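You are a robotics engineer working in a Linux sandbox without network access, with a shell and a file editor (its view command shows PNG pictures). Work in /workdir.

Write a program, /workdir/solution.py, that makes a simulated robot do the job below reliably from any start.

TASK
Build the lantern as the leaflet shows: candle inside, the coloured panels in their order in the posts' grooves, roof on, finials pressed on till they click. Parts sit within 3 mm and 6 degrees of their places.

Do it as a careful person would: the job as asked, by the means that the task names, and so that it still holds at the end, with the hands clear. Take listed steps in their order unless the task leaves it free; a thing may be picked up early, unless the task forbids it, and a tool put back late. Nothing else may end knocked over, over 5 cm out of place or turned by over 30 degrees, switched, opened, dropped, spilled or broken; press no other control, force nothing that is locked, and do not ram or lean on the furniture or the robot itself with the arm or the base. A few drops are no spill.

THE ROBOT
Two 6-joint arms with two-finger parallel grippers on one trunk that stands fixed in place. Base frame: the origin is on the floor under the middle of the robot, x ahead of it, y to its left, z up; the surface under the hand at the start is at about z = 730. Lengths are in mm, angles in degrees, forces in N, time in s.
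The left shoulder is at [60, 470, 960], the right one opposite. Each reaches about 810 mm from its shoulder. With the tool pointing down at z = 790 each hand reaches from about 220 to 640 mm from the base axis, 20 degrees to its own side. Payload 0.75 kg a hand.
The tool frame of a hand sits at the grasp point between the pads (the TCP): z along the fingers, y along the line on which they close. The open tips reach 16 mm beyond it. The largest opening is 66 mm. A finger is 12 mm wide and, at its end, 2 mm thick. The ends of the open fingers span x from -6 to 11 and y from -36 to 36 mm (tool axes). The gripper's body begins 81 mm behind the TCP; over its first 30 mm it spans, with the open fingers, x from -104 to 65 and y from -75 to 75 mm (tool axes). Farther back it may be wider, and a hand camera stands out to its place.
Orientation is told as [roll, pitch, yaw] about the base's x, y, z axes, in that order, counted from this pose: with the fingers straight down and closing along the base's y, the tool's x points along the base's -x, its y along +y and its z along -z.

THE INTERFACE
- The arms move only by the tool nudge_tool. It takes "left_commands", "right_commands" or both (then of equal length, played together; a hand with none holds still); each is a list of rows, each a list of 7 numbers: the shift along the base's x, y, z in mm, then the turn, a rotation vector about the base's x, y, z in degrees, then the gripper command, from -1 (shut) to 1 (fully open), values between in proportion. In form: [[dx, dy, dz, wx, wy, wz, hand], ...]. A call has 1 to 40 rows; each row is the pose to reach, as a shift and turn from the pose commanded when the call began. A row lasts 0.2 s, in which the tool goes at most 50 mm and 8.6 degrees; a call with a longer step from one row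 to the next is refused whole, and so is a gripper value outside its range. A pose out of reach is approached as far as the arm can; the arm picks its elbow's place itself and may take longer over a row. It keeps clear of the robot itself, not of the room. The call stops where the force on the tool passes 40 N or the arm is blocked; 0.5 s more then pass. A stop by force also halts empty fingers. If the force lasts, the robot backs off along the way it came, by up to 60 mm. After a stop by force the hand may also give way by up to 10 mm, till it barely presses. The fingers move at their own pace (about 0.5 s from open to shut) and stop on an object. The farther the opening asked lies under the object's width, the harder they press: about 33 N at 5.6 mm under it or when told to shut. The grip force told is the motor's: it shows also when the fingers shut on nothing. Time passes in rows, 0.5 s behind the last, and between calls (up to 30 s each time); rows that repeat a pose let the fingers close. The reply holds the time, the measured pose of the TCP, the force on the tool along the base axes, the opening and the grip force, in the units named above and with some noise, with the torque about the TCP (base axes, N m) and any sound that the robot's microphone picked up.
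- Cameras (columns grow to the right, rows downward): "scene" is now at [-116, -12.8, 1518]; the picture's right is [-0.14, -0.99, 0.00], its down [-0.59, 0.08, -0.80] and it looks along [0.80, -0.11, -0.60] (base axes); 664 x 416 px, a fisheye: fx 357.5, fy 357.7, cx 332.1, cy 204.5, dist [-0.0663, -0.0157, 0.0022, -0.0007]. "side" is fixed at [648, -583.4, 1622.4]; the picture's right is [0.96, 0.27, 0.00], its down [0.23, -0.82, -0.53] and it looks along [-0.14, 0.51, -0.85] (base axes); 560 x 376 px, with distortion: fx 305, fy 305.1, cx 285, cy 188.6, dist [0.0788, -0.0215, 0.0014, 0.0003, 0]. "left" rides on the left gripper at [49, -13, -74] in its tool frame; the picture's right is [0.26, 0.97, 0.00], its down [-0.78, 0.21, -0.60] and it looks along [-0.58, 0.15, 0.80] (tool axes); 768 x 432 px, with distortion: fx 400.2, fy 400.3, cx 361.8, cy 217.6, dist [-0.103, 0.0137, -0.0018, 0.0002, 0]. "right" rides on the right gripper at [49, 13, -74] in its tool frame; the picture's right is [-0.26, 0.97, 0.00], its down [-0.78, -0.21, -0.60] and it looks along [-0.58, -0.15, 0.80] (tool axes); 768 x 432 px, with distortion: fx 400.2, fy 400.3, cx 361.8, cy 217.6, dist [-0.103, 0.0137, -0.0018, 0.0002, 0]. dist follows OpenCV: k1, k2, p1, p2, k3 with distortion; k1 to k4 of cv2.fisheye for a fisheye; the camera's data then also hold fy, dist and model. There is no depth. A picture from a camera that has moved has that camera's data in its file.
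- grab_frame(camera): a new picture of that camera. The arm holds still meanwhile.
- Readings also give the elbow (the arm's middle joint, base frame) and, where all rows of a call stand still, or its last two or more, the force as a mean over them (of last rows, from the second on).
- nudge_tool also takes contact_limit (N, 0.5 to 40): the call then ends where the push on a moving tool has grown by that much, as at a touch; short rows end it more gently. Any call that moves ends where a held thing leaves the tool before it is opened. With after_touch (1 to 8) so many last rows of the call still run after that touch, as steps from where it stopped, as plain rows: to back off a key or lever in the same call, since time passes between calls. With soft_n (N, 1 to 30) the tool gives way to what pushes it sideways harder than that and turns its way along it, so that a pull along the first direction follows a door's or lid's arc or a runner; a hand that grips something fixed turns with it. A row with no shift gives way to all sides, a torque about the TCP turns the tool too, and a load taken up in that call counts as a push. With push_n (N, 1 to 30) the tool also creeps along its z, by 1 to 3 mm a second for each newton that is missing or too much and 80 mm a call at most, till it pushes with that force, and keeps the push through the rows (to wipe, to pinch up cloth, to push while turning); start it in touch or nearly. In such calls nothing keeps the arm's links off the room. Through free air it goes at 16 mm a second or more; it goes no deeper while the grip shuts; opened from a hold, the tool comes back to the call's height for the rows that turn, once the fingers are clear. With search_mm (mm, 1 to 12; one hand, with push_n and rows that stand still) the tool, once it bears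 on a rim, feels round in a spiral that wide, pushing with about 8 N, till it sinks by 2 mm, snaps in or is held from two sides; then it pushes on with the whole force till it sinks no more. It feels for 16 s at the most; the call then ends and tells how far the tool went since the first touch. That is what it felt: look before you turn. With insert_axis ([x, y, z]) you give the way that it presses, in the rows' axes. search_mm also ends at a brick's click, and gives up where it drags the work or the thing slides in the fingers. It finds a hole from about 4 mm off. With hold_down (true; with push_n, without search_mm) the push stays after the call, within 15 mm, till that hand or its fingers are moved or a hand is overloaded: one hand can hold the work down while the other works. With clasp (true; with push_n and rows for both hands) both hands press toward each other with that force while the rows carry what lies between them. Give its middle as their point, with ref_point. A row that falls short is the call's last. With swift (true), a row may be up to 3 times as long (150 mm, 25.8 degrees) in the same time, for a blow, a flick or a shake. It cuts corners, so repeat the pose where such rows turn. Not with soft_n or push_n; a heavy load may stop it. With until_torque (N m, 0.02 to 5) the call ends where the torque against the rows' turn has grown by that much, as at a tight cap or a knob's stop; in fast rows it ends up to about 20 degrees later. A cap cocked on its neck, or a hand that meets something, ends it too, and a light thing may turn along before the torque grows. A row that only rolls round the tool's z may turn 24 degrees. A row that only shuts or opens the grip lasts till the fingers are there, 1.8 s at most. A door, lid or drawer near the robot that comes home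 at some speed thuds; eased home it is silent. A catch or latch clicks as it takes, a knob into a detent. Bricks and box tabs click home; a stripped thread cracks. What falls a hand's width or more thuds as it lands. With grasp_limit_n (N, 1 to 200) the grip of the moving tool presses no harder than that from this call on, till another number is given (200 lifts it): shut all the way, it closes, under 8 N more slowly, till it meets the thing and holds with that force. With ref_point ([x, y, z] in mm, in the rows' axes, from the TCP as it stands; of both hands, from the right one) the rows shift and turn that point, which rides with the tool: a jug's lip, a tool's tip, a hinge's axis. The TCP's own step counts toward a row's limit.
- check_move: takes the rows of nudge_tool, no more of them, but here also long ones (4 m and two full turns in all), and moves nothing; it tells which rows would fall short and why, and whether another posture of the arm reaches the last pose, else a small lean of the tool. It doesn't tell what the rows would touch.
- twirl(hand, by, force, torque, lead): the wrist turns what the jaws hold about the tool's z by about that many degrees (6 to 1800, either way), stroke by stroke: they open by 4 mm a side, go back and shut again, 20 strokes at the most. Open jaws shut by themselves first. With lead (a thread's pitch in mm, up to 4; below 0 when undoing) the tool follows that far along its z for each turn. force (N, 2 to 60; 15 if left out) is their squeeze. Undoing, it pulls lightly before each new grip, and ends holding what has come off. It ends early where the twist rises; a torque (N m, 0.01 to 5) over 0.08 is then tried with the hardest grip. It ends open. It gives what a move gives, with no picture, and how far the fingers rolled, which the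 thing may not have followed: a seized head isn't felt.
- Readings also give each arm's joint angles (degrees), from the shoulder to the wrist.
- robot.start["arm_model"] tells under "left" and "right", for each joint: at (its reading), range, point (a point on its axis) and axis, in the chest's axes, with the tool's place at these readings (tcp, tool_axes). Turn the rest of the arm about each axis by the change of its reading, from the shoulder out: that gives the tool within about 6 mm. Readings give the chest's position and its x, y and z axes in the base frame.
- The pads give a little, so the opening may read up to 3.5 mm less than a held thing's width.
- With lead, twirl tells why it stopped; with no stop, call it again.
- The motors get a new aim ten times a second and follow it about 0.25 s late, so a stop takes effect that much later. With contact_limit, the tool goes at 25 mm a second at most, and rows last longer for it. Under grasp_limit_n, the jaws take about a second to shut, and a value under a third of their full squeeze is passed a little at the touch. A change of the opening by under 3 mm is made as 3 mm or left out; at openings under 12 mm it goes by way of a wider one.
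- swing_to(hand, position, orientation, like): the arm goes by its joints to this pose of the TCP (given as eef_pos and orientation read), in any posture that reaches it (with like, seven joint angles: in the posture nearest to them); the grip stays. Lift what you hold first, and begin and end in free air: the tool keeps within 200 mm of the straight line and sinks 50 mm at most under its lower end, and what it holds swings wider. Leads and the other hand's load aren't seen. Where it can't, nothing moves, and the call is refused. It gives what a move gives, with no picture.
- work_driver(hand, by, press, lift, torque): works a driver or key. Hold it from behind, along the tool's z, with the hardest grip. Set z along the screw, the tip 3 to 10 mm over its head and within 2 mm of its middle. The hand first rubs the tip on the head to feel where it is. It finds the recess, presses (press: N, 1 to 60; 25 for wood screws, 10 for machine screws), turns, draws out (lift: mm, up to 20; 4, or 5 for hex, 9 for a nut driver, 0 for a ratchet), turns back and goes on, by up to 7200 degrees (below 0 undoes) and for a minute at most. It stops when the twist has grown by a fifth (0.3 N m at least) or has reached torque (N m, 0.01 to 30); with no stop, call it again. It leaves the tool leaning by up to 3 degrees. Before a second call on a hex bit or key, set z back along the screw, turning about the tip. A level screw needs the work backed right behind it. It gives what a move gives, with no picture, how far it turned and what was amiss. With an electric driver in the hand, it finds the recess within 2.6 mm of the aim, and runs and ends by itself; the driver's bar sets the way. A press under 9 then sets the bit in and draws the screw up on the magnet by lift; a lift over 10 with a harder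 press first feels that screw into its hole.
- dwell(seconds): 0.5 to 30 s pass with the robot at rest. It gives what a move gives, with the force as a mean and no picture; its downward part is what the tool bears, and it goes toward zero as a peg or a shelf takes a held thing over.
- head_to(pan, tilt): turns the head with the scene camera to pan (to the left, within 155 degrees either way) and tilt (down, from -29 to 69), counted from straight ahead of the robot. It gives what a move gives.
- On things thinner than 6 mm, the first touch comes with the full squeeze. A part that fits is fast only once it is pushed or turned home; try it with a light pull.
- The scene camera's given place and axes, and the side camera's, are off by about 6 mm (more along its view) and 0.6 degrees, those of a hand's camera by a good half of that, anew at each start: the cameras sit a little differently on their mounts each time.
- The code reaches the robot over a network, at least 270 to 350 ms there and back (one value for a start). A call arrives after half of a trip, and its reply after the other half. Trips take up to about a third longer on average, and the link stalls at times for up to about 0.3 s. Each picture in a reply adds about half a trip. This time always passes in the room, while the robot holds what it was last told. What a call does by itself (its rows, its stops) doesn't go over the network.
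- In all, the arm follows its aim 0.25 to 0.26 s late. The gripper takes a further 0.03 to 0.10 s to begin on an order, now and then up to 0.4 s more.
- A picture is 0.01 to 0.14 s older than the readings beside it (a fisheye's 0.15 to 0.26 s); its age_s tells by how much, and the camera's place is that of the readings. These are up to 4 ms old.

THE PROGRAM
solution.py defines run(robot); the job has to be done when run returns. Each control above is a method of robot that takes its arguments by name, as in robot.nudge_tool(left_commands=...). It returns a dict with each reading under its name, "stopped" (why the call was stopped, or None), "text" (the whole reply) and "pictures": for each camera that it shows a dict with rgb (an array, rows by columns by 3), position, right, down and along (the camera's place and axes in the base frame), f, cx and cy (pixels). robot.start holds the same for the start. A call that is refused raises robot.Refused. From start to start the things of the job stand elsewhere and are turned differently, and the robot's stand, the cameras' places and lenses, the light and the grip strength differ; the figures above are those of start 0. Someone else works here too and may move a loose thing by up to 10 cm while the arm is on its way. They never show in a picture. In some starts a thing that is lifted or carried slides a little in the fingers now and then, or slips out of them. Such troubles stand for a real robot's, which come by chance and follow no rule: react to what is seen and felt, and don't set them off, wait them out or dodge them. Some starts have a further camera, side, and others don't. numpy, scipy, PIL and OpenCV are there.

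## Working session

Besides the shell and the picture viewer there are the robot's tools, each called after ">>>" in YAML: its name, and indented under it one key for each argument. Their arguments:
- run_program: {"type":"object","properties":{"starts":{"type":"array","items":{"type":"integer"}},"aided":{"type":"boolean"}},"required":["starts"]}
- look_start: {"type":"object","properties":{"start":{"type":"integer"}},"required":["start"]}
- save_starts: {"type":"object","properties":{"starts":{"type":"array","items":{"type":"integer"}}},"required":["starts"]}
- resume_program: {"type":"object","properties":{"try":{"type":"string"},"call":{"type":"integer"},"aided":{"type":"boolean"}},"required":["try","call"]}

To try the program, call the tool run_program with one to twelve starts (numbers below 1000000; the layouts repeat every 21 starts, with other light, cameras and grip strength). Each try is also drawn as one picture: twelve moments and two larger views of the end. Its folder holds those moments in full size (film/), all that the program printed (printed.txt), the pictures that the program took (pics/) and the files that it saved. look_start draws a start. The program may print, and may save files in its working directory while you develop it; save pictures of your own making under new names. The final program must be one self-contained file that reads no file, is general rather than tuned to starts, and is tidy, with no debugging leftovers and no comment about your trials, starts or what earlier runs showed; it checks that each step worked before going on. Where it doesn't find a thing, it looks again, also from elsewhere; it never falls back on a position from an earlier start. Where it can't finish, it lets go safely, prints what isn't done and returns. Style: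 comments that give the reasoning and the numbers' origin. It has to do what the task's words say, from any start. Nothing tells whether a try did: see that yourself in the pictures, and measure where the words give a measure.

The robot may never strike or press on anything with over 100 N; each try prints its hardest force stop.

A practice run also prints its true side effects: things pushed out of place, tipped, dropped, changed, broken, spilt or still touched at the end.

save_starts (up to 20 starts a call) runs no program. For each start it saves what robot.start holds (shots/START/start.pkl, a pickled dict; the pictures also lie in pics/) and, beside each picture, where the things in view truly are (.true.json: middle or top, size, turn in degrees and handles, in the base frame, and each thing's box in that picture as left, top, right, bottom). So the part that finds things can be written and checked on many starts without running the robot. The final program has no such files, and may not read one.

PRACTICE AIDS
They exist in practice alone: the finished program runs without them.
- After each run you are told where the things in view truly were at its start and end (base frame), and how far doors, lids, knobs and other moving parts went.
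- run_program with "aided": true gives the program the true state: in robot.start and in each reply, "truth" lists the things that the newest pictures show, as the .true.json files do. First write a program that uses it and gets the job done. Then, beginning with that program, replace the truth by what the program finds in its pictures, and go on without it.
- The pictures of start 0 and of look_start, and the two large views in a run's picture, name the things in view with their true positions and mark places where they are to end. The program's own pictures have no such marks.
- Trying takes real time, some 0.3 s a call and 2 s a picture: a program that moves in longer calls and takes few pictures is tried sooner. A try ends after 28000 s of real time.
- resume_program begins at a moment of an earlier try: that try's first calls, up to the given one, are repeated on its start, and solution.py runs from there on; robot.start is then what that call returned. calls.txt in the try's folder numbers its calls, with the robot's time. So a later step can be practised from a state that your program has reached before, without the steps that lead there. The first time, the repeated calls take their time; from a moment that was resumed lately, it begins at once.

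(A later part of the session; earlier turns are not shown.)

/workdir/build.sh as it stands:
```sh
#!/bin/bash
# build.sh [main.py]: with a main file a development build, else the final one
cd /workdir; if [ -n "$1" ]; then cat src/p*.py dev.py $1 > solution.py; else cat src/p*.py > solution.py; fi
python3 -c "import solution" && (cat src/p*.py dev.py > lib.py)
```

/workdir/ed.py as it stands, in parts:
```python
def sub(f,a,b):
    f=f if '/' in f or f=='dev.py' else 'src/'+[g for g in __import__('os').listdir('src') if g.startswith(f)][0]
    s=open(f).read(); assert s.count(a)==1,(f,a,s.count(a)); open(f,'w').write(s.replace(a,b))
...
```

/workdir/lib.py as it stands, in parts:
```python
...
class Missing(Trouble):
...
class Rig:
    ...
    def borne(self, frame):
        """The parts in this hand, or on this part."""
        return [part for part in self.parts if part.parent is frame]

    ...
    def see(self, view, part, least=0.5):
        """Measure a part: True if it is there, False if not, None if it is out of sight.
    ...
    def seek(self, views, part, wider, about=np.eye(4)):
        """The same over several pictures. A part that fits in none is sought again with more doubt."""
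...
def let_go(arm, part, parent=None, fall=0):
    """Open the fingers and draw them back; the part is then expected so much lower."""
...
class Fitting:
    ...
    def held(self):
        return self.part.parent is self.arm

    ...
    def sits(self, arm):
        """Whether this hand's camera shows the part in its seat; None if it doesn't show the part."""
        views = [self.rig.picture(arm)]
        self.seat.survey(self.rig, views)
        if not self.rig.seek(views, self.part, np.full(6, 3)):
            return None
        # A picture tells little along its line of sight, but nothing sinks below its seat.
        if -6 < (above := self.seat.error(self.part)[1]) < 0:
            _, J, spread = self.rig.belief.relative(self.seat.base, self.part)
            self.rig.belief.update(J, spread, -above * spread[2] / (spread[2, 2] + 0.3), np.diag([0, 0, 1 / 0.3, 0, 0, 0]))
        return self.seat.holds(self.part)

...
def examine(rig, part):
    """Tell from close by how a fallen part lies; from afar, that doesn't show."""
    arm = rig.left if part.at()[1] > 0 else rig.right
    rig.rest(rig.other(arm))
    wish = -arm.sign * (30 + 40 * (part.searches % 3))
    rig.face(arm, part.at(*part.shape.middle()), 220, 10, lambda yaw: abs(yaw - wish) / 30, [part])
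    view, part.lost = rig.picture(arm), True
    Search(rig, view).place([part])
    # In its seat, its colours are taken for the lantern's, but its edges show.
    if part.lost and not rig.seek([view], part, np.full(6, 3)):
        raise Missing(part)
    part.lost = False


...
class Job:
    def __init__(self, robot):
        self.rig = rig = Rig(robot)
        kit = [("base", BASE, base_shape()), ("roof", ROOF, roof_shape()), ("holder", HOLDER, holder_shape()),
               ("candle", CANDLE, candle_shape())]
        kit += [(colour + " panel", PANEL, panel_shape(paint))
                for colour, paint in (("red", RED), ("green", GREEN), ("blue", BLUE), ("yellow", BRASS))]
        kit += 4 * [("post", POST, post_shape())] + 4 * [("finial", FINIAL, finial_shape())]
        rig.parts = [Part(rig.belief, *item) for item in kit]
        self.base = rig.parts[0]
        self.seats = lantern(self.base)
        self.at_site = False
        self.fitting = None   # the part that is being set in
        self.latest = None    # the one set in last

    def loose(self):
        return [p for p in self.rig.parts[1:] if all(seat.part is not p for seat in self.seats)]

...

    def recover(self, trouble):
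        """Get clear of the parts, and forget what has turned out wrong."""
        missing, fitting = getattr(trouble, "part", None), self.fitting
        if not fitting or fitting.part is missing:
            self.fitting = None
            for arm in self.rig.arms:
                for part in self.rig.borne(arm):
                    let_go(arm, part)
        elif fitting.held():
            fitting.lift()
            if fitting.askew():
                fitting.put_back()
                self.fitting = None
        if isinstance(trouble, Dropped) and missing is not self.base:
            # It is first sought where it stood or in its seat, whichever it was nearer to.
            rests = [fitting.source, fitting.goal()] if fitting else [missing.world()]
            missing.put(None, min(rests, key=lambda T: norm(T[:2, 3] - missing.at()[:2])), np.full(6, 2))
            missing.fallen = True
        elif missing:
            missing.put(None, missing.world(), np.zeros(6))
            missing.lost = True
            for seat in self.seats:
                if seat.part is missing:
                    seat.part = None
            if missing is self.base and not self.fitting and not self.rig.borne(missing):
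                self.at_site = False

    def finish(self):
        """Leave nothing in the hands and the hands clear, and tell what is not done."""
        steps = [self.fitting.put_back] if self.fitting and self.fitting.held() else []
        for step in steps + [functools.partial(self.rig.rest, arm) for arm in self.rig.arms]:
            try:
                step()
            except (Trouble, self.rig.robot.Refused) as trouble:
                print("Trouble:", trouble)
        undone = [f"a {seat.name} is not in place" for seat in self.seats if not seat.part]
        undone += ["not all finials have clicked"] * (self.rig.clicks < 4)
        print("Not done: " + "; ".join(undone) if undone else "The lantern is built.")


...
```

```bash
cd /workdir && cat src/p1_geometry.py; cat ed.py; cat st4.py
```

```text
import functools
import itertools

import cv2
import numpy as np
from scipy.linalg import block_diag
from scipy.optimize import linear_sum_assignment
from scipy.spatial import ConvexHull
from scipy.spatial.transform import Rotation


class Trouble(Exception):
    """A step did not work; the text says what was noticed."""


class Missing(Trouble):
    def __init__(self, part):
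        super().__init__(f"the {part.name} is not where it was")
        self.part = part


class Dropped(Missing):
    """The fingers do not hold the part."""


# ---------------------------------------------------------------------------
# Poses: 4 x 4 matrices in mm. Six-vectors hold a shift and a rotation vector.
# ---------------------------------------------------------------------------

DEG = np.pi / 180
norm = np.linalg.norm


def pose(R=None, p=(0, 0, 0)):
    T = np.eye(4)
    T[:3, 3] = p
    if R is not None:
        T[:3, :3] = R
    return T


def shift(x=0, y=0, z=0):
    return pose(None, (x, y, z))


def turn(x=0, y=0, z=0):
    return pose(cv2.Rodrigues(np.array([x, y, z], float) * DEG)[0])


def inv(T):
    return pose(T[:3, :3].T, -T[:3, 3] @ T[:3, :3])


def apply(T, points):
    return np.asarray(points, float) @ T[:3, :3].T + T[:3, 3]


def rotvec(R):
    w = np.array([R[2, 1] - R[1, 2], R[0, 2] - R[2, 0], R[1, 0] - R[0, 1]]) / 2
    sin, cos = norm(w), (np.trace(R) - 1) / 2
    if cos < -0.9:
        return Rotation.from_matrix(R).as_rotvec(degrees=True)
    return w * np.arctan2(sin, cos) / max(sin, 1e-12) / DEG


def twist(x):
    T = turn(*x[3:6])
    T[:3, 3] = x[:3]
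    return T


def untwist(T):
    return np.concatenate([T[:3, 3], rotvec(T[:3, :3])])


def moved(T, d):
    """T shifted along, and turned in place about, the robot's axes."""
    return pose(turn(*d[3:6])[:3, :3] @ T[:3, :3], T[:3, 3] + d[:3])


def offset(A, B):
    """The d for which moved(A, d) is B."""
    return np.concatenate([B[:3, 3] - A[:3, 3], rotvec(B[:3, :3] @ A[:3, :3].T)])


def covariance(sigmas, about=np.eye(4)):
    """Of a frame that may shift along and turn about the axes of a pose in it."""
    R = about[:3, :3]
    A = np.block([[R, np.cross(about[:3, 3], R.T).T * DEG], [0 * R, R]]) * sigmas
    return A @ A.T


def unit(v):
    return np.asarray(v, float) / (norm(v) + 1e-12)


def heading(v):
    return np.arctan2(v[1], v[0]) / DEG


def tilt(T):
    return np.arccos(np.clip(T[2, 2], -1, 1)) / DEG


DOWN = np.diag([-1.0, 1, -1, 1])


def hand_pose(p, yaw, lean=0):
    """Fingers down at p, turned by yaw, their tips leaning away from the hand's camera."""
    return shift(*p) @ turn(z=yaw) @ turn(y=-lean) @ DOWN


# ---------------------------------------------------------------------------
# Kinematics. The lengths and ranges are those of robot.start["arm_model"].
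# ---------------------------------------------------------------------------

UPPER_ARM, FOREARM, HAND = np.array([59.55, 0, 300]), 300, 200
REACH = 596   # shoulder to wrist; 606 stretched, where small moves cost large joint turns
# Some degrees inside the joints' ranges, and off the straight wrist's singularity. The upper arm
# leans back by 26 degrees at most: nothing is known of the room behind and beside the shoulders.
JOINT_LOW, JOINT_HIGH = np.array([-165, -26, 10, -130, 12, -165]), np.array([165, 66, 170, 130, 120, 165])


def shoulder(sign):
    return np.array([60, 470 * sign, 960.0])


def wrist(T):
    return T[:3, 3] - HAND * T[:3, 2]


def forward(q, sign):
    """The tool's pose at joint angles q, and the joints' places and axes."""
    R, p, places, axes = np.eye(3), shoulder(sign), [], []
    links = (0, 0, 0), UPPER_ARM, (0, 0, FOREARM), (0, 0, 0), (0, 0, HAND), (0, 0, 0)
    for angle, rolls, link in zip(q, (1, 0, 0, 1, 0, 1), links):
        axis = np.array([0, 0, -sign] if rolls else [0, 1, 0], float)
        places.append(p)
        axes.append(R @ axis)
        R = R @ cv2.Rodrigues(axis * angle * DEG)[0]
        p = p + R @ link
    return pose(R, p), np.array(places), np.array(axes)


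def jacobian(q, sign, point=None):
    """Shift of a point that rides with the tool, and the tool's turn, per degree of each joint."""
    T, places, axes = forward(q, sign)
    return np.vstack([np.cross(axes, (T[:3, 3] if point is None else point) - places).T * DEG, axes.T])


def inverse(T, sign):
    """Joint angles for a tool pose, elbow up; beyond reach, those of the stretched arm."""
    w = wrist(T) - shoulder(sign)
    upper, crank = norm(UPPER_ARM), np.arctan2(UPPER_ARM[0], UPPER_ARM[2])
    bend = np.arccos(np.clip((w @ w - upper ** 2 - FOREARM ** 2) / (2 * upper * FOREARM), -1, 1))
    lift = np.arctan2(norm(w[:2]), w[2]) - np.arctan2(FOREARM * np.sin(bend), upper + FOREARM * np.cos(bend))
    M = (turn(z=heading(w)) @ turn(y=(lift + bend) / DEG))[:3, :3].T @ T[:3, :3]
    return np.array([-sign * heading(w), (lift - crank) / DEG, (bend + crank) / DEG,
                     -sign * heading(M[:, 2]), tilt(M), -sign * heading((-M[2, 0], M[2, 1]))])


def reachable(T, sign, spare=0):
    q = inverse(T, sign)
    return norm(wrist(T) - shoulder(sign)) < REACH - spare and np.all((JOINT_LOW < q) & (q < JOINT_HIGH))


def sub(f,a,b):
    f=f if '/' in f or f=='dev.py' else 'src/'+[g for g in __import__('os').listdir('src') if g.startswith(f)][0]
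    s=open(f).read(); assert s.count(a)==1,(f,a,s.count(a)); open(f,'w').write(s.replace(a,b))
def cut(f,a,b,new):
    f='src/'+[g for g in __import__('os').listdir('src') if g.startswith(f)][0]
    s=open(f).read(); assert s.count(a)==1,(f,a); i=s.index(a); j=s.index(b,i+1) if b else len(s); open(f,'w').write(s[:i]+new+s[j:])
import sys,glob,re
# per run: calls spent per step, pecks
for d in sorted(sum([glob.glob('runs/%s*'%a) for a in sys.argv[1:]],[])):
    try: L=open(d+'/dev.txt').read().split('\n')
    except Exception: continue
    out=[];cur=None
    for l in L:
        m=re.match(r'== call (\d+) t (\d+): (\S+) ?(.*)',l)
        if m:
            if m[3]=='set_in': cur=[m[4][:2],0]; out.append(cur)
            else: cur=None
        elif cur and l.startswith('   peck'): cur[1]+=1
    tr=[l[12:50] for l in L if l.startswith('>> Trouble')]
    print(d[5:].replace('start',''),' '.join('%s%d'%tuple(o) for o in out),'|',len(tr),tr[:2])
```

```bash
cd /workdir && python3 - <<'E'
from ed import *
sub('p7','''    # In its seat, its colours are taken for the lantern's, but its edges show.
    if part.lost and not rig.seek([view], part, np.full(6, 3)):
        raise Missing(part)
''','''    # In its seat, its colours are taken for the lantern's, but its edges show. Other edges there,
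    # such as the holder's rim for the candle, can pass for 0.6 of them.
    if part.lost and not rig.see(view, part, least=0.7):
        raise Missing(part)
''')
sub('p8','''            self.fitting = None
            for arm in self.rig.arms:
                for part in self.rig.borne(arm):
                    let_go(arm, part)
        elif''','''            self.fitting = None
            self.empty_hands()
        elif''')
sub('p8','''    def recover(self, trouble):''','''    def empty_hands(self):
        for arm in self.rig.arms:
            for part in self.rig.borne(arm):
                let_go(arm, part)

    def recover(self, trouble):''')
sub('p8','''        steps = [self.fitting.put_back] if self.fitting and self.fitting.held() else []
        for step in steps + [functools.partial(self.rig.rest, arm) for arm in self.rig.arms]:
''','''        release = self.fitting.put_back if self.fitting and self.fitting.held() else self.empty_hands
        for step in [release] + [functools.partial(self.rig.rest, arm) for arm in self.rig.arms]:
''')
sub('p8',"np.full(6, 2))\n            missing.fallen","np.full(6, 3))\n            missing.fallen")
E
cat x0.py; ./build.sh x0.py && echo ok; cp -r src bak/src_042
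```

```text
ok
```

>>> run_program:
  starts: [151,152,153,154,155,156,157,158,159,160,161,162]
  aided: true

```text
start 151: the program ran to its end; ended at 1788 s after 1048 calls; force stops 0; side effects: none; picture: runs/042_start151/film.png
truly, at the start (base frame, mm): lantern base middle [528.0, -97.0, 741.0], turned -90.0 degrees; candle holder middle [419.0, 180.0, 747.0], turned 72.0 degrees; battery candle middle [503.0, 262.0, 754.0], turned 146.0 degrees; grooved post middle [593.0, 253.0, 812.0], turned -90.0 degrees; red panel middle [572.0, -282.0, 792.0], turned -94.0 degrees; grooved post middle [593.0, 193.0, 812.0], turned 0.0 degrees; yellow panel middle [484.0, -276.0, 792.0], turned -94.0 degrees; grooved post middle [593.0, 133.0, 812.0], turned 0.0 degrees; green panel middle [616.0, -285.0, 792.0], turned -94.0 degrees; grooved post middle [593.0, 73.0, 812.0], turned -90.0 degrees; blue panel middle [528.0, -279.0, 792.0], turned -94.0 degrees; domed roof middle [543.0, -420.0, 766.0], turned -94.0 degrees; brass finial middle [473.0, 123.0, 751.0], turned -90.0 degrees; brass finial middle [473.0, 68.0, 751.0], turned -90.0 degrees; brass finial middle [525.0, 123.0, 751.0], turned -90.0 degrees; brass finial middle [525.0, 68.0, 751.0], turned -90.0 degrees
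truly, at the end (base frame, mm): lantern base middle [317.0, -11.0, 741.0], turned -90.0 degrees; candle holder middle [317.0, -11.0, 753.0], turned 58.0 degrees; battery candle middle [317.0, -11.0, 779.0], turned 41.0 degrees; grooved post middle [267.0, 40.0, 813.0], turned -87.0 degrees; red panel middle [267.0, -11.0, 808.0], turned -90.0 degrees; grooved post middle [367.0, -61.0, 813.0], turned 88.0 degrees; yellow panel middle [317.0, -60.0, 808.0], turned -180.0 degrees; grooved post middle [267.0, -61.0, 812.0], turned 0.0 degrees; green panel middle [367.0, -11.0, 808.0], turned -90.0 degrees; grooved post middle [367.0, 40.0, 812.0], turned -180.0 degrees; blue panel middle [317.0, 39.0, 808.0], turned -180.0 degrees; domed roof middle [318.0, -11.0, 897.0], turned 0.0 degrees; brass finial middle [266.0, 40.0, 891.0], turned -104.0 degrees; brass finial middle [367.0, 40.0, 891.0], turned -121.0 degrees; brass finial middle [267.0, -61.0, 891.0], turned -137.0 degrees; brass finial middle [367.0, -61.0, 891.0], turned -107.0 degrees
Trouble: the roof is not where it was
The lantern is built.
cpu 187 s, 212 pictures, last: done, press [20, 13, 29, 25]

start 152: the program ran to its end; ended at 1678 s after 965 calls; force stops 0; side effects: none; picture: runs/042_start152/film.png
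truly, at the start (base frame, mm): lantern base middle [552.0, -124.0, 741.0], turned -89.0 degrees; candle holder middle [475.0, 283.0, 751.0], turned 89.0 degrees; battery candle middle [357.0, 205.0, 748.0], turned -119.0 degrees; grooved post middle [593.0, 253.0, 812.0], turned -90.0 degrees; red panel middle [568.0, -283.0, 792.0], turned -90.0 degrees; grooved post middle [593.0, 193.0, 812.0], turned 0.0 degrees; yellow panel middle [480.0, -282.0, 792.0], turned -90.0 degrees; grooved post middle [593.0, 133.0, 812.0], turned 0.0 degrees; green panel middle [612.0, -283.0, 792.0], turned -90.0 degrees; grooved post middle [593.0, 73.0, 812.0], turned -90.0 degrees; blue panel middle [524.0, -283.0, 792.0], turned -90.0 degrees; domed roof middle [548.0, -423.0, 766.0], turned -90.0 degrees; brass finial middle [473.0, 123.0, 751.0], turned -90.0 degrees; brass finial middle [473.0, 68.0, 751.0], turned -90.0 degrees; brass finial middle [525.0, 123.0, 751.0], turned -90.0 degrees; brass finial middle [525.0, 68.0, 751.0], turned -90.0 degrees
truly, at the end (base frame, mm): lantern base middle [323.0, 0.0, 741.0], turned -86.0 degrees; candle holder middle [322.0, 1.0, 753.0], turned 78.0 degrees; battery candle middle [322.0, 1.0, 779.0], turned -144.0 degrees; grooved post middle [269.0, 46.0, 813.0], turned -85.0 degrees; red panel middle [274.0, -4.0, 808.0], turned -86.0 degrees; grooved post middle [377.0, -46.0, 813.0], turned 93.0 degrees; yellow panel middle [326.0, -49.0, 808.0], turned -176.0 degrees; grooved post middle [277.0, -54.0, 812.0], turned 5.0 degrees; green panel middle [373.0, 4.0, 808.0], turned -86.0 degrees; grooved post middle [369.0, 54.0, 812.0], turned -176.0 degrees; blue panel middle [319.0, 51.0, 808.0], turned -176.0 degrees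; domed roof middle [323.0, 0.0, 897.0], turned 4.0 degrees; brass finial middle [369.0, 54.0, 891.0], turned -131.0 degrees; brass finial middle [269.0, 47.0, 891.0], turned -160.0 degrees; brass finial middle [277.0, -54.0, 891.0], turned -128.0 degrees; brass finial middle [377.0, -47.0, 891.0], turned -103.0 degrees
The lantern is built.
cpu 175 s, 198 pictures, last: done, press [24, 31, 19, 24]

start 153: the program ran to its end; ended at 1691 s after 939 calls; force stops 0; side effects: none; picture: runs/042_start153/film.png
truly, at the start (base frame, mm): lantern base middle [559.0, -82.0, 741.0], turned -86.0 degrees; candle holder middle [419.0, 198.0, 747.0], turned -56.0 degrees; battery candle middle [288.0, 233.0, 748.0], turned 146.0 degrees; grooved post middle [593.0, 253.0, 812.0], turned -90.0 degrees; red panel middle [558.0, -277.0, 792.0], turned -90.0 degrees; grooved post middle [593.0, 193.0, 812.0], turned 0.0 degrees; yellow panel middle [470.0, -277.0, 792.0], turned -90.0 degrees; grooved post middle [593.0, 133.0, 812.0], turned 0.0 degrees; green panel middle [602.0, -277.0, 792.0], turned -90.0 degrees; grooved post middle [593.0, 73.0, 812.0], turned -90.0 degrees; blue panel middle [514.0, -277.0, 792.0], turned -90.0 degrees; domed roof middle [538.0, -417.0, 766.0], turned -90.0 degrees; brass finial middle [473.0, 123.0, 751.0], turned -90.0 degrees; brass finial middle [473.0, 68.0, 751.0], turned -90.0 degrees; brass finial middle [525.0, 123.0, 751.0], turned -90.0 degrees; brass finial middle [525.0, 68.0, 751.0], turned -90.0 degrees
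truly, at the end (base frame, mm): lantern base middle [369.0, -144.0, 741.0], turned -69.0 degrees; candle holder middle [368.0, -145.0, 755.0], turned -58.0 degrees; battery candle middle [363.0, -147.0, 780.0], turned 112.0 degrees; grooved post middle [280.0, -164.0, 791.0], turned -70.0 degrees; red panel middle [162.0, -192.0, 732.0], turned -111.0 degrees; grooved post middle [439.0, -170.0, 813.0], turned 112.0 degrees; yellow panel middle [371.0, -284.0, 732.0], turned -160.0 degrees; grooved post middle [304.0, -267.0, 780.0], turned 12.0 degrees; green panel middle [437.0, -89.0, 750.0], turned -45.0 degrees; grooved post middle [411.0, 4.0, 739.0], turned 60.0 degrees; blue panel middle [260.0, -91.0, 746.0], turned -8.0 degrees; domed roof middle [383.0, -184.0, 822.0], turned 28.0 degrees; brass finial middle [327.0, -158.0, 853.0], turned -84.0 degrees; brass finial middle [473.0, 67.0, 751.0], turned -90.0 degrees; brass finial middle [372.0, -444.0, 739.0], turned 92.0 degrees; brass finial middle [524.0, 69.0, 751.0], turned -90.0 degrees
Trouble: the base is not where it was
Trouble: the finial is not where it was
Trouble: the left hand has no free way
Trouble: the left hand has no free way
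Trouble: the left hand has no free way
Trouble: the left hand has no free way
Trouble: the left hand has no free way
Trouble: the left hand has no free way
Trouble: the left hand has no free way
Not done: a finial is not in place; a finial is not in place; a finial is not in place; not all finials have clicked
cpu 172 s, 179 pictures, last: set_in finial, press [31, 10]

start 154: the program ran to its end; ended at 1650 s after 950 calls; force stops 0; side effects: none; picture: runs/042_start154/film.png
truly, at the start (base frame, mm): lantern base middle [554.0, -115.0, 741.0], turned -83.0 degrees; candle holder middle [484.0, 352.0, 745.0], turned -100.0 degrees; battery candle middle [382.0, 223.0, 748.0], turned 177.0 degrees; grooved post middle [593.0, 253.0, 812.0], turned -90.0 degrees; red panel middle [566.0, -281.0, 792.0], turned -89.0 degrees; grooved post middle [593.0, 193.0, 812.0], turned 0.0 degrees; yellow panel middle [478.0, -283.0, 792.0], turned -89.0 degrees; grooved post middle [593.0, 133.0, 812.0], turned 0.0 degrees; green panel middle [610.0, -281.0, 792.0], turned -89.0 degrees; grooved post middle [593.0, 73.0, 812.0], turned -90.0 degrees; blue panel middle [522.0, -282.0, 792.0], turned -89.0 degrees; domed roof middle [548.0, -422.0, 766.0], turned -89.0 degrees; brass finial middle [473.0, 123.0, 751.0], turned -90.0 degrees; brass finial middle [473.0, 68.0, 751.0], turned -90.0 degrees; brass finial middle [525.0, 123.0, 751.0], turned -90.0 degrees; brass finial middle [525.0, 68.0, 751.0], turned -90.0 degrees
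truly, at the end (base frame, mm): lantern base middle [312.0, -9.0, 741.0], turned -90.0 degrees; candle holder middle [312.0, -10.0, 753.0], turned -145.0 degrees; battery candle middle [312.0, -10.0, 779.0], turned 162.0 degrees; grooved post middle [262.0, 40.0, 812.0], turned -90.0 degrees; red panel middle [261.0, -9.0, 808.0], turned -90.0 degrees; grooved post middle [362.0, -59.0, 812.0], turned 91.0 degrees; yellow panel middle [313.0, -60.0, 808.0], turned -179.0 degrees; grooved post middle [262.0, -60.0, 812.0], turned 0.0 degrees; green panel middle [362.0, -9.0, 808.0], turned -89.0 degrees; grooved post middle [362.0, 41.0, 812.0], turned -180.0 degrees; blue panel middle [312.0, 40.0, 808.0], turned -180.0 degrees; domed roof middle [312.0, -9.0, 897.0], turned 1.0 degrees; brass finial middle [362.0, 41.0, 891.0], turned -134.0 degrees; brass finial middle [262.0, 40.0, 891.0], turned -160.0 degrees; brass finial middle [262.0, -60.0, 891.0], turned -133.0 degrees; brass finial middle [362.0, -59.0, 891.0], turned -85.0 degrees
The lantern is built.
cpu 170 s, 191 pictures, last: done, press [19, 15, 10, 11]

start 155: the program ran to its end; ended at 1841 s after 1074 calls; force stops 0; side effects: none; picture: runs/042_start155/film.png
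truly, at the start (base frame, mm): lantern base middle [532.0, -114.0, 741.0], turned -92.0 degrees; candle holder middle [491.0, 235.0, 751.0], turned 19.0 degrees; battery candle middle [380.0, 241.0, 748.0], turned -60.0 degrees; grooved post middle [593.0, 253.0, 812.0], turned -90.0 degrees; red panel middle [543.0, -278.0, 792.0], turned -90.0 degrees; grooved post middle [593.0, 193.0, 812.0], turned 0.0 degrees; yellow panel middle [455.0, -279.0, 792.0], turned -90.0 degrees; grooved post middle [593.0, 133.0, 812.0], turned 0.0 degrees; green panel middle [587.0, -278.0, 792.0], turned -90.0 degrees; grooved post middle [593.0, 73.0, 812.0], turned -90.0 degrees; blue panel middle [499.0, -279.0, 792.0], turned -90.0 degrees; domed roof middle [524.0, -418.0, 766.0], turned -90.0 degrees; brass finial middle [473.0, 123.0, 751.0], turned -90.0 degrees; brass finial middle [473.0, 68.0, 751.0], turned -90.0 degrees; brass finial middle [525.0, 123.0, 751.0], turned -90.0 degrees; brass finial middle [525.0, 68.0, 751.0], turned -90.0 degrees
truly, at the end (base frame, mm): lantern base middle [316.0, -15.0, 741.0], turned -92.0 degrees; candle holder middle [316.0, -15.0, 753.0], turned 33.0 degrees; battery candle middle [315.0, -14.0, 779.0], turned -77.0 degrees; grooved post middle [267.0, 37.0, 813.0], turned -92.0 degrees; red panel middle [266.0, -13.0, 808.0], turned -92.0 degrees; grooved post middle [365.0, -67.0, 813.0], turned 88.0 degrees; yellow panel middle [314.0, -66.0, 808.0], turned 178.0 degrees; grooved post middle [265.0, -64.0, 812.0], turned -2.0 degrees; green panel middle [366.0, -17.0, 808.0], turned -92.0 degrees; grooved post middle [367.0, 34.0, 812.0], turned 177.0 degrees; blue panel middle [317.0, 36.0, 808.0], turned 178.0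 degrees; domed roof middle [316.0, -15.0, 897.0], turned -2.0 degrees; brass finial middle [267.0, 37.0, 891.0], turned -140.0 degrees; brass finial middle [367.0, 34.0, 891.0], turned -92.0 degrees; brass finial middle [265.0, -64.0, 891.0], turned -107.0 degrees; brass finial middle [365.0, -67.0, 891.0], turned -107.0 degrees
The lantern is built.
cpu 179 s, 210 pictures, last: done, press [25, 28, 26, 21]

start 156: the program ran to its end; ended at 1660 s after 943 calls; force stops 0; side effects: none; picture: runs/042_start156/film.png
truly, at the start (base frame, mm): lantern base middle [540.0, -104.0, 741.0], turned -92.0 degrees; candle holder middle [376.0, 309.0, 745.0], turned 14.0 degrees; battery candle middle [464.0, 181.0, 754.0], turned 149.0 degrees; grooved post middle [593.0, 253.0, 812.0], turned -90.0 degrees; red panel middle [558.0, -277.0, 792.0], turned -90.0 degrees; grooved post middle [593.0, 193.0, 812.0], turned 0.0 degrees; yellow panel middle [470.0, -277.0, 792.0], turned -90.0 degrees; grooved post middle [593.0, 133.0, 812.0], turned 0.0 degrees; green panel middle [602.0, -277.0, 792.0], turned -90.0 degrees; grooved post middle [593.0, 73.0, 812.0], turned -90.0 degrees; blue panel middle [514.0, -277.0, 792.0], turned -90.0 degrees; domed roof middle [538.0, -417.0, 766.0], turned -90.0 degrees; brass finial middle [473.0, 123.0, 751.0], turned -90.0 degrees; brass finial middle [473.0, 68.0, 751.0], turned -90.0 degrees; brass finial middle [525.0, 123.0, 751.0], turned -90.0 degrees; brass finial middle [525.0, 68.0, 751.0], turned -90.0 degrees
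truly, at the end (base frame, mm): lantern base middle [311.0, -9.0, 741.0], turned -90.0 degrees; candle holder middle [311.0, -9.0, 753.0], turned -16.0 degrees; battery candle middle [311.0, -8.0, 779.0], turned 146.0 degrees; grooved post middle [261.0, 41.0, 812.0], turned -90.0 degrees; red panel middle [261.0, -9.0, 808.0], turned -90.0 degrees; grooved post middle [362.0, -59.0, 813.0], turned 89.0 degrees; yellow panel middle [312.0, -58.0, 808.0], turned -180.0 degrees; grooved post middle [262.0, -59.0, 812.0], turned 0.0 degrees; green panel middle [362.0, -8.0, 808.0], turned -90.0 degrees; grooved post middle [362.0, 42.0, 812.0], turned -180.0 degrees; blue panel middle [312.0, 42.0, 808.0], turned -180.0 degrees; domed roof middle [312.0, -9.0, 897.0], turned 0.0 degrees; brass finial middle [362.0, 42.0, 891.0], turned -105.0 degrees; brass finial middle [261.0, 41.0, 891.0], turned -133.0 degrees; brass finial middle [262.0, -59.0, 891.0], turned -131.0 degrees; brass finial middle [362.0, -59.0, 891.0], turned -105.0 degrees
The lantern is built.
cpu 167 s, 191 pictures, last: done, press [24, 15, 12, 12]

start 157: the program ran to its end; ended at 1713 s after 963 calls; force stops 0; side effects: none; picture: runs/042_start157/film.png
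truly, at the start (base frame, mm): lantern base middle [535.0, -117.0, 741.0], turned -89.0 degrees; candle holder middle [376.0, 204.0, 745.0], turned -125.0 degrees; battery candle middle [350.0, 274.0, 748.0], turned -86.0 degrees; grooved post middle [593.0, 253.0, 812.0], turned -90.0 degrees; red panel middle [581.0, -281.0, 792.0], turned -93.0 degrees; grooved post middle [593.0, 193.0, 812.0], turned 0.0 degrees; yellow panel middle [493.0, -276.0, 792.0], turned -93.0 degrees; grooved post middle [593.0, 133.0, 812.0], turned 0.0 degrees; green panel middle [625.0, -284.0, 792.0], turned -93.0 degrees; grooved post middle [593.0, 73.0, 812.0], turned -90.0 degrees; blue panel middle [537.0, -279.0, 792.0], turned -93.0 degrees; domed roof middle [553.0, -420.0, 766.0], turned -93.0 degrees; brass finial middle [473.0, 123.0, 751.0], turned -90.0 degrees; brass finial middle [473.0, 68.0, 751.0], turned -90.0 degrees; brass finial middle [525.0, 123.0, 751.0], turned -90.0 degrees; brass finial middle [525.0, 68.0, 751.0], turned -90.0 degrees
truly, at the end (base frame, mm): lantern base middle [319.0, -13.0, 741.0], turned -92.0 degrees; candle holder middle [319.0, -13.0, 753.0], turned -142.0 degrees; battery candle middle [320.0, -14.0, 779.0], turned -134.0 degrees; grooved post middle [270.0, 38.0, 812.0], turned -92.0 degrees; red panel middle [268.0, -12.0, 808.0], turned -91.0 degrees; grooved post middle [368.0, -65.0, 812.0], turned 89.0 degrees; yellow panel middle [318.0, -64.0, 808.0], turned 179.0 degrees; grooved post middle [268.0, -63.0, 813.0], turned -1.0 degrees; green panel middle [370.0, -14.0, 808.0], turned -92.0 degrees; grooved post middle [371.0, 36.0, 813.0], turned 178.0 degrees; blue panel middle [321.0, 37.0, 808.0], turned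 178.0 degrees; domed roof middle [319.0, -13.0, 897.0], turned -1.0 degrees; brass finial middle [270.0, 38.0, 891.0], turned -106.0 degrees; brass finial middle [267.0, -63.0, 891.0], turned -77.0 degrees; brass finial middle [372.0, 36.0, 891.0], turned -122.0 degrees; brass finial middle [368.0, -65.0, 891.0], turned -123.0 degrees
Trouble: the finial is not where it was
The lantern is built.
cpu 177 s, 193 pictures, last: done, press [16, 14, 26, 29]

start 158: the program ran to its end; ended at 1878 s after 1088 calls; force stops 2, the hardest at 40 N; side effects: none; picture: runs/042_start158/film.png
truly, at the start (base frame, mm): lantern base middle [569.0, -105.0, 741.0], turned -97.0 degrees; candle holder middle [454.0, 213.0, 751.0], turned -34.0 degrees; battery candle middle [365.0, 216.0, 748.0], turned 129.0 degrees; grooved post middle [593.0, 253.0, 812.0], turned -90.0 degrees; red panel middle [556.0, -285.0, 792.0], turned -92.0 degrees; grooved post middle [593.0, 193.0, 812.0], turned 0.0 degrees; yellow panel middle [468.0, -281.0, 792.0], turned -92.0 degrees; grooved post middle [593.0, 133.0, 812.0], turned 0.0 degrees; green panel middle [600.0, -287.0, 792.0], turned -92.0 degrees; grooved post middle [593.0, 73.0, 812.0], turned -90.0 degrees; blue panel middle [512.0, -283.0, 792.0], turned -92.0 degrees; domed roof middle [531.0, -424.0, 766.0], turned -92.0 degrees; brass finial middle [473.0, 123.0, 751.0], turned -90.0 degrees; brass finial middle [473.0, 68.0, 751.0], turned -90.0 degrees; brass finial middle [525.0, 123.0, 751.0], turned -90.0 degrees; brass finial middle [525.0, 68.0, 751.0], turned -90.0 degrees
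truly, at the end (base frame, mm): lantern base middle [315.0, -6.0, 741.0], turned -91.0 degrees; candle holder middle [315.0, -6.0, 753.0], turned -65.0 degrees; battery candle middle [315.0, -6.0, 779.0], turned 114.0 degrees; grooved post middle [266.0, 45.0, 812.0], turned -91.0 degrees; red panel middle [265.0, -6.0, 808.0], turned -91.0 degrees; grooved post middle [365.0, -57.0, 812.0], turned 89.0 degrees; yellow panel middle [315.0, -56.0, 808.0], turned 179.0 degrees; grooved post middle [265.0, -56.0, 812.0], turned -1.0 degrees; green panel middle [366.0, -7.0, 808.0], turned -91.0 degrees; grooved post middle [366.0, 44.0, 812.0], turned 179.0 degrees; blue panel middle [316.0, 44.0, 808.0], turned 180.0 degrees; domed roof middle [315.0, -6.0, 897.0], turned -1.0 degrees; brass finial middle [366.0, 44.0, 891.0], turned -105.0 degrees; brass finial middle [265.0, -56.0, 891.0], turned -90.0 degrees; brass finial middle [266.0, 45.0, 891.0], turned -106.0 degrees; brass finial middle [365.0, -57.0, 891.0], turned -107.0 degrees
Trouble: the base is not where it was
Trouble: the right arm fell short (stopped in row 2 (right hand): the held thing left the tool; the commanded pose is now the measured one)
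Trouble: the base is not where it was
Trouble: the right arm fell short (out of reach)
Trouble: the yellow panel is not where it was
Trouble: the red panel is not where it was
Trouble: the roof is not where it was
The lantern is built.
cpu 190 s, 226 pictures, last: done, press [13, 23, 24, 24]

start 159: the program ran to its end; ended at 1687 s after 968 calls; force stops 0; side effects: none; picture: runs/042_start159/film.png
truly, at the start (base frame, mm): lantern base middle [528.0, -97.0, 741.0], turned -90.0 degrees; candle holder middle [375.0, 307.0, 745.0], turned 58.0 degrees; battery candle middle [313.0, 202.0, 748.0], turned -118.0 degrees; grooved post middle [593.0, 253.0, 812.0], turned -90.0 degrees; red panel middle [548.0, -276.0, 792.0], turned -90.0 degrees; grooved post middle [593.0, 193.0, 812.0], turned 0.0 degrees; yellow panel middle [460.0, -276.0, 792.0], turned -90.0 degrees; grooved post middle [593.0, 133.0, 812.0], turned 0.0 degrees; green panel middle [592.0, -276.0, 792.0], turned -90.0 degrees; grooved post middle [593.0, 73.0, 812.0], turned -90.0 degrees; blue panel middle [504.0, -276.0, 792.0], turned -90.0 degrees; domed roof middle [528.0, -416.0, 766.0], turned -90.0 degrees; brass finial middle [473.0, 123.0, 751.0], turned -90.0 degrees; brass finial middle [473.0, 68.0, 751.0], turned -90.0 degrees; brass finial middle [525.0, 123.0, 751.0], turned -90.0 degrees; brass finial middle [525.0, 68.0, 751.0], turned -90.0 degrees
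truly, at the end (base frame, mm): lantern base middle [323.0, -9.0, 741.0], turned -91.0 degrees; candle holder middle [323.0, -10.0, 753.0], turned 27.0 degrees; battery candle middle [322.0, -9.0, 779.0], turned -134.0 degrees; grooved post middle [274.0, 42.0, 812.0], turned -92.0 degrees; red panel middle [272.0, -9.0, 808.0], turned -91.0 degrees; grooved post middle [372.0, -60.0, 812.0], turned 88.0 degrees; yellow panel middle [322.0, -59.0, 808.0], turned 179.0 degrees; grooved post middle [272.0, -59.0, 813.0], turned -1.0 degrees; green panel middle [374.0, -10.0, 808.0], turned -91.0 degrees; grooved post middle [374.0, 40.0, 813.0], turned 179.0 degrees; blue panel middle [324.0, 41.0, 808.0], turned 180.0 degrees; domed roof middle [323.0, -10.0, 897.0], turned -1.0 degrees; brass finial middle [274.0, 42.0, 891.0], turned -106.0 degrees; brass finial middle [272.0, -59.0, 891.0], turned -77.0 degrees; brass finial middle [375.0, 41.0, 891.0], turned -75.0 degrees; brass finial middle [372.0, -60.0, 891.0], turned -124.0 degrees
The lantern is built.
cpu 175 s, 199 pictures, last: done, press [27, 12, 30, 26]

start 160: the program ran to its end; ended at 1634 s after 908 calls; force stops 0; side effects: none; picture: runs/042_start160/film.png
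truly, at the start (base frame, mm): lantern base middle [571.0, -111.0, 741.0], turned -89.0 degrees; candle holder middle [287.0, 199.0, 745.0], turned 51.0 degrees; battery candle middle [478.0, 206.0, 754.0], turned -70.0 degrees; grooved post middle [593.0, 253.0, 812.0], turned -90.0 degrees; red panel middle [558.0, -277.0, 792.0], turned -90.0 degrees; grooved post middle [593.0, 193.0, 812.0], turned 0.0 degrees; yellow panel middle [470.0, -277.0, 792.0], turned -90.0 degrees; grooved post middle [593.0, 133.0, 812.0], turned 0.0 degrees; green panel middle [602.0, -277.0, 792.0], turned -90.0 degrees; grooved post middle [593.0, 73.0, 812.0], turned -90.0 degrees; blue panel middle [514.0, -277.0, 792.0], turned -90.0 degrees; domed roof middle [538.0, -417.0, 766.0], turned -90.0 degrees; brass finial middle [473.0, 123.0, 751.0], turned -90.0 degrees; brass finial middle [473.0, 68.0, 751.0], turned -90.0 degrees; brass finial middle [525.0, 123.0, 751.0], turned -90.0 degrees; brass finial middle [525.0, 68.0, 751.0], turned -90.0 degrees
truly, at the end (base frame, mm): lantern base middle [322.0, -11.0, 741.0], turned -90.0 degrees; candle holder middle [323.0, -12.0, 753.0], turned 36.0 degrees; battery candle middle [322.0, -11.0, 779.0], turned -86.0 degrees; grooved post middle [272.0, 39.0, 813.0], turned -89.0 degrees; red panel middle [271.0, -12.0, 808.0], turned -91.0 degrees; grooved post middle [372.0, -62.0, 813.0], turned 90.0 degrees; yellow panel middle [322.0, -62.0, 808.0], turned 180.0 degrees; grooved post middle [272.0, -61.0, 812.0], turned -1.0 degrees; green panel middle [373.0, -12.0, 808.0], turned -90.0 degrees; grooved post middle [373.0, 38.0, 812.0], turned 180.0 degrees; blue panel middle [323.0, 39.0, 808.0], turned -1.0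 degrees; domed roof middle [322.0, -12.0, 897.0], turned -1.0 degrees; brass finial middle [373.0, 38.0, 891.0], turned -105.0 degrees; brass finial middle [272.0, 39.0, 891.0], turned -121.0 degrees; brass finial middle [272.0, -61.0, 891.0], turned -142.0 degrees; brass finial middle [372.0, -63.0, 891.0], turned -105.0 degrees
The lantern is built.
cpu 167 s, 185 pictures, last: done, press [16, 26, 22]

start 161: the program ran to its end; ended at 1684 s after 961 calls; force stops 0; side effects: none; picture: runs/042_start161/film.png
truly, at the start (base frame, mm): lantern base middle [590.0, -114.0, 741.0], turned -95.0 degrees; candle holder middle [501.0, 353.0, 745.0], turned 95.0 degrees; battery candle middle [390.0, 196.0, 748.0], turned 107.0 degrees; grooved post middle [593.0, 253.0, 812.0], turned -90.0 degrees; red panel middle [558.0, -277.0, 792.0], turned -90.0 degrees; grooved post middle [593.0, 193.0, 812.0], turned 0.0 degrees; yellow panel middle [470.0, -277.0, 792.0], turned -90.0 degrees; grooved post middle [593.0, 133.0, 812.0], turned 0.0 degrees; green panel middle [602.0, -277.0, 792.0], turned -90.0 degrees; grooved post middle [593.0, 73.0, 812.0], turned -90.0 degrees; blue panel middle [514.0, -277.0, 792.0], turned -90.0 degrees; domed roof middle [538.0, -417.0, 766.0], turned -90.0 degrees; brass finial middle [473.0, 123.0, 751.0], turned -90.0 degrees; brass finial middle [473.0, 68.0, 751.0], turned -90.0 degrees; brass finial middle [525.0, 123.0, 751.0], turned -90.0 degrees; brass finial middle [525.0, 68.0, 751.0], turned -90.0 degrees
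truly, at the end (base frame, mm): lantern base middle [314.0, -9.0, 741.0], turned -90.0 degrees; candle holder middle [314.0, -8.0, 753.0], turned 49.0 degrees; battery candle middle [315.0, -9.0, 779.0], turned 92.0 degrees; grooved post middle [264.0, 41.0, 812.0], turned -88.0 degrees; red panel middle [264.0, -8.0, 808.0], turned -90.0 degrees; grooved post middle [365.0, -58.0, 812.0], turned 90.0 degrees; yellow panel middle [315.0, -58.0, 808.0], turned -180.0 degrees; grooved post middle [265.0, -59.0, 812.0], turned -1.0 degrees; green panel middle [365.0, -8.0, 808.0], turned -90.0 degrees; grooved post middle [364.0, 42.0, 812.0], turned -180.0 degrees; blue panel middle [315.0, 42.0, 808.0], turned 0.0 degrees; domed roof middle [315.0, -9.0, 897.0], turned 0.0 degrees; brass finial middle [264.0, 41.0, 891.0], turned -104.0 degrees; brass finial middle [365.0, 42.0, 891.0], turned -90.0 degrees; brass finial middle [265.0, -59.0, 891.0], turned -135.0 degrees; brass finial middle [365.0, -58.0, 891.0], turned -86.0 degrees
The lantern is built.
cpu 172 s, 198 pictures, last: done, press [28, 26, 14, 23]

start 162: the program ran to its end; ended at 1807 s after 1075 calls; force stops 0; side effects: none; picture: runs/042_start162/film.png
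truly, at the start (base frame, mm): lantern base middle [543.0, -103.0, 741.0], turned -92.0 degrees; candle holder middle [418.0, 250.0, 747.0], turned 118.0 degrees; battery candle middle [331.0, 326.0, 748.0], turned 98.0 degrees; grooved post middle [593.0, 253.0, 812.0], turned -90.0 degrees; red panel middle [533.0, -277.0, 792.0], turned -90.0 degrees; grooved post middle [593.0, 193.0, 812.0], turned 0.0 degrees; yellow panel middle [445.0, -277.0, 792.0], turned -90.0 degrees; grooved post middle [593.0, 133.0, 812.0], turned 0.0 degrees; green panel middle [577.0, -276.0, 792.0], turned -90.0 degrees; grooved post middle [593.0, 73.0, 812.0], turned -90.0 degrees; blue panel middle [489.0, -277.0, 792.0], turned -90.0 degrees; domed roof middle [514.0, -417.0, 766.0], turned -90.0 degrees; brass finial middle [473.0, 123.0, 751.0], turned -90.0 degrees; brass finial middle [473.0, 68.0, 751.0], turned -90.0 degrees; brass finial middle [525.0, 123.0, 751.0], turned -90.0 degrees; brass finial middle [525.0, 68.0, 751.0], turned -90.0 degrees
truly, at the end (base frame, mm): lantern base middle [322.0, -14.0, 741.0], turned -90.0 degrees; candle holder middle [322.0, -14.0, 753.0], turned 88.0 degrees; battery candle middle [323.0, -15.0, 779.0], turned 53.0 degrees; grooved post middle [272.0, 37.0, 812.0], turned -91.0 degrees; red panel middle [271.0, -14.0, 808.0], turned -90.0 degrees; grooved post middle [371.0, -64.0, 812.0], turned 89.0 degrees; yellow panel middle [321.0, -64.0, 808.0], turned -180.0 degrees; grooved post middle [272.0, -64.0, 812.0], turned 0.0 degrees; green panel middle [372.0, -14.0, 808.0], turned -90.0 degrees; grooved post middle [373.0, 36.0, 812.0], turned 180.0 degrees; blue panel middle [322.0, 37.0, 808.0], turned 0.0 degrees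; domed roof middle [322.0, -14.0, 897.0], turned 0.0 degrees; brass finial middle [272.0, 37.0, 891.0], turned -105.0 degrees; brass finial middle [373.0, 36.0, 891.0], turned -124.0 degrees; brass finial middle [272.0, -64.0, 891.0], turned -138.0 degrees; brass finial middle [371.0, -64.0, 891.0], turned -102.0 degrees
Trouble: the candle is not where it was
The lantern is built.
cpu 200 s, 233 pictures, last: done, press [23, 14, 16, 28]
```

```bash
cd /workdir; python3 st4.py 042; grep -n '^==\|^>>\|heard\|PRESS' runs/042_start153/dev.txt | sed -n '26,70p' | cut -c1-170
```

```text
042_151 ho1 ca1 po1 po1 po1 po1 bl2 gr2 ye2 re4 ro0 ro2 fi1 fi1 fi1 fi2 | 1 ['the roof is not where it was (call 673']
042_152 ho1 ca1 po1 po2 po1 po1 bl2 gr2 ye2 re2 ro1 fi1 fi1 fi1 fi1 | 0 []
042_153 ho1 ca1 po1 po1 po1 po1 bl2 gr2 ye2 re3 ro1 fi1 fi1 fi0 fi0 fi0 fi0 fi0 fi0 fi0 | 9 ['the base is not where it was (call 34)', 'the finial is not where it was (call 8']
042_154 ho1 ca1 po1 po1 po1 po1 bl2 gr2 ye2 re2 ro1 fi1 fi1 fi1 fi1 | 0 []
042_155 ho1 ca1 po1 po1 po1 po1 bl2 gr3 ye2 re4 ro1 fi1 fi1 fi1 fi2 | 0 []
042_156 ho1 ca1 po1 po1 po1 po1 bl2 gr2 ye2 re2 ro1 fi1 fi1 fi1 fi1 | 0 []
042_157 ho1 ca1 po1 po1 po1 po1 bl2 gr2 ye2 re2 ro1 fi1 fi1 fi1 fi1 | 1 ['the finial is not where it was (call 7']
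042_158 ho1 ca1 po1 po1 po2 po1 bl2 gr0 gr0 gr2 ye3 re2 ro2 fi1 fi1 fi1 fi1 | 7 ['the base is not where it was (call 23)', 'the right arm fell short (stopped in r']
042_159 ho1 ca1 po1 po1 po1 po1 bl2 gr2 ye3 re2 ro1 fi1 fi2 fi1 fi1 | 0 []
042_160 ho1 ca1 po1 po1 po1 po1 bl2 gr2 ye2 re2 ro1 fi1 fi1 fi1 fi1 | 0 []
042_161 ho1 ca1 po1 po1 po1 po1 bl2 gr2 ye6 re2 ro1 fi1 fi1 fi1 fi1 | 0 []
042_162 ho1 ca1 po1 po1 po1 po1 bl2 gr2 ye2 re3 ro1 fi1 fi3 fi1 fi2 | 1 ['the candle is not where it was (call 9']
853:== call 684 t 1222: take roof
861:== call 701 t 1248: set_in roof
937:== call 727 t 1304: take finial
948:== call 744 t 1343: set_in finial
1008:== call 773 t 1403: press_home finial
1010:   [call 789] heard snap stopped None
1011:   [call 790] heard None stopped stopped in row 6 (left hand): the held thing left the tool; the commanded pose is now the measured one
1012:  PRESS [ 2  1  1  3  2  3  3  5  8 15 18 21 23 27 31  0  1 -1] clicks 1
1013:== call 792 t 1431: take finial
1023:== call 812 t 1469: set_in finial
1088:== call 845 t 1535: press_home finial
1090:   [call 857] heard snap stopped None
1091:  PRESS [ 2  2  1  3  2  0  3  3  6 10  7 -2 -2] clicks 2
1092:== call 859 t 1557: take finial
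1094:   [call 860] heard pop, thud stopped stopped in row 10 (right hand): the held thing left the tool; the commanded pose is now the measured one
1102:== call 883 t 1599: press_home finial
1105:>> Trouble: the finial is not where it was (call 886)
1106:== call 886 t 1607: press_home finial
1110:== call 889 t 1612: set_in finial
1111:>> Trouble: the left hand has no free way (call 889)
1115:== call 892 t 1617: set_in finial
1116:>> Trouble: the left hand has no free way (call 892)
1120:== call 895 t 1622: set_in finial
1121:>> Trouble: the left hand has no free way (call 895)
1125:== call 898 t 1626: set_in finial
1126:>> Trouble: the left hand has no free way (call 898)
1130:== call 901 t 1631: set_in finial
1131:>> Trouble: the left hand has no free way (call 901)
1135:== call 904 t 1636: set_in finial
1136:>> Trouble: the left hand has no free way (call 904)
1157:== call 924 t 1660: set_in finial
1158:>> Trouble: the left hand has no free way (call 924)
1159:>> Not done: a finial is not in place; a finial is not in place; a finial is not in place; not all finials have clicked (call 939)
```

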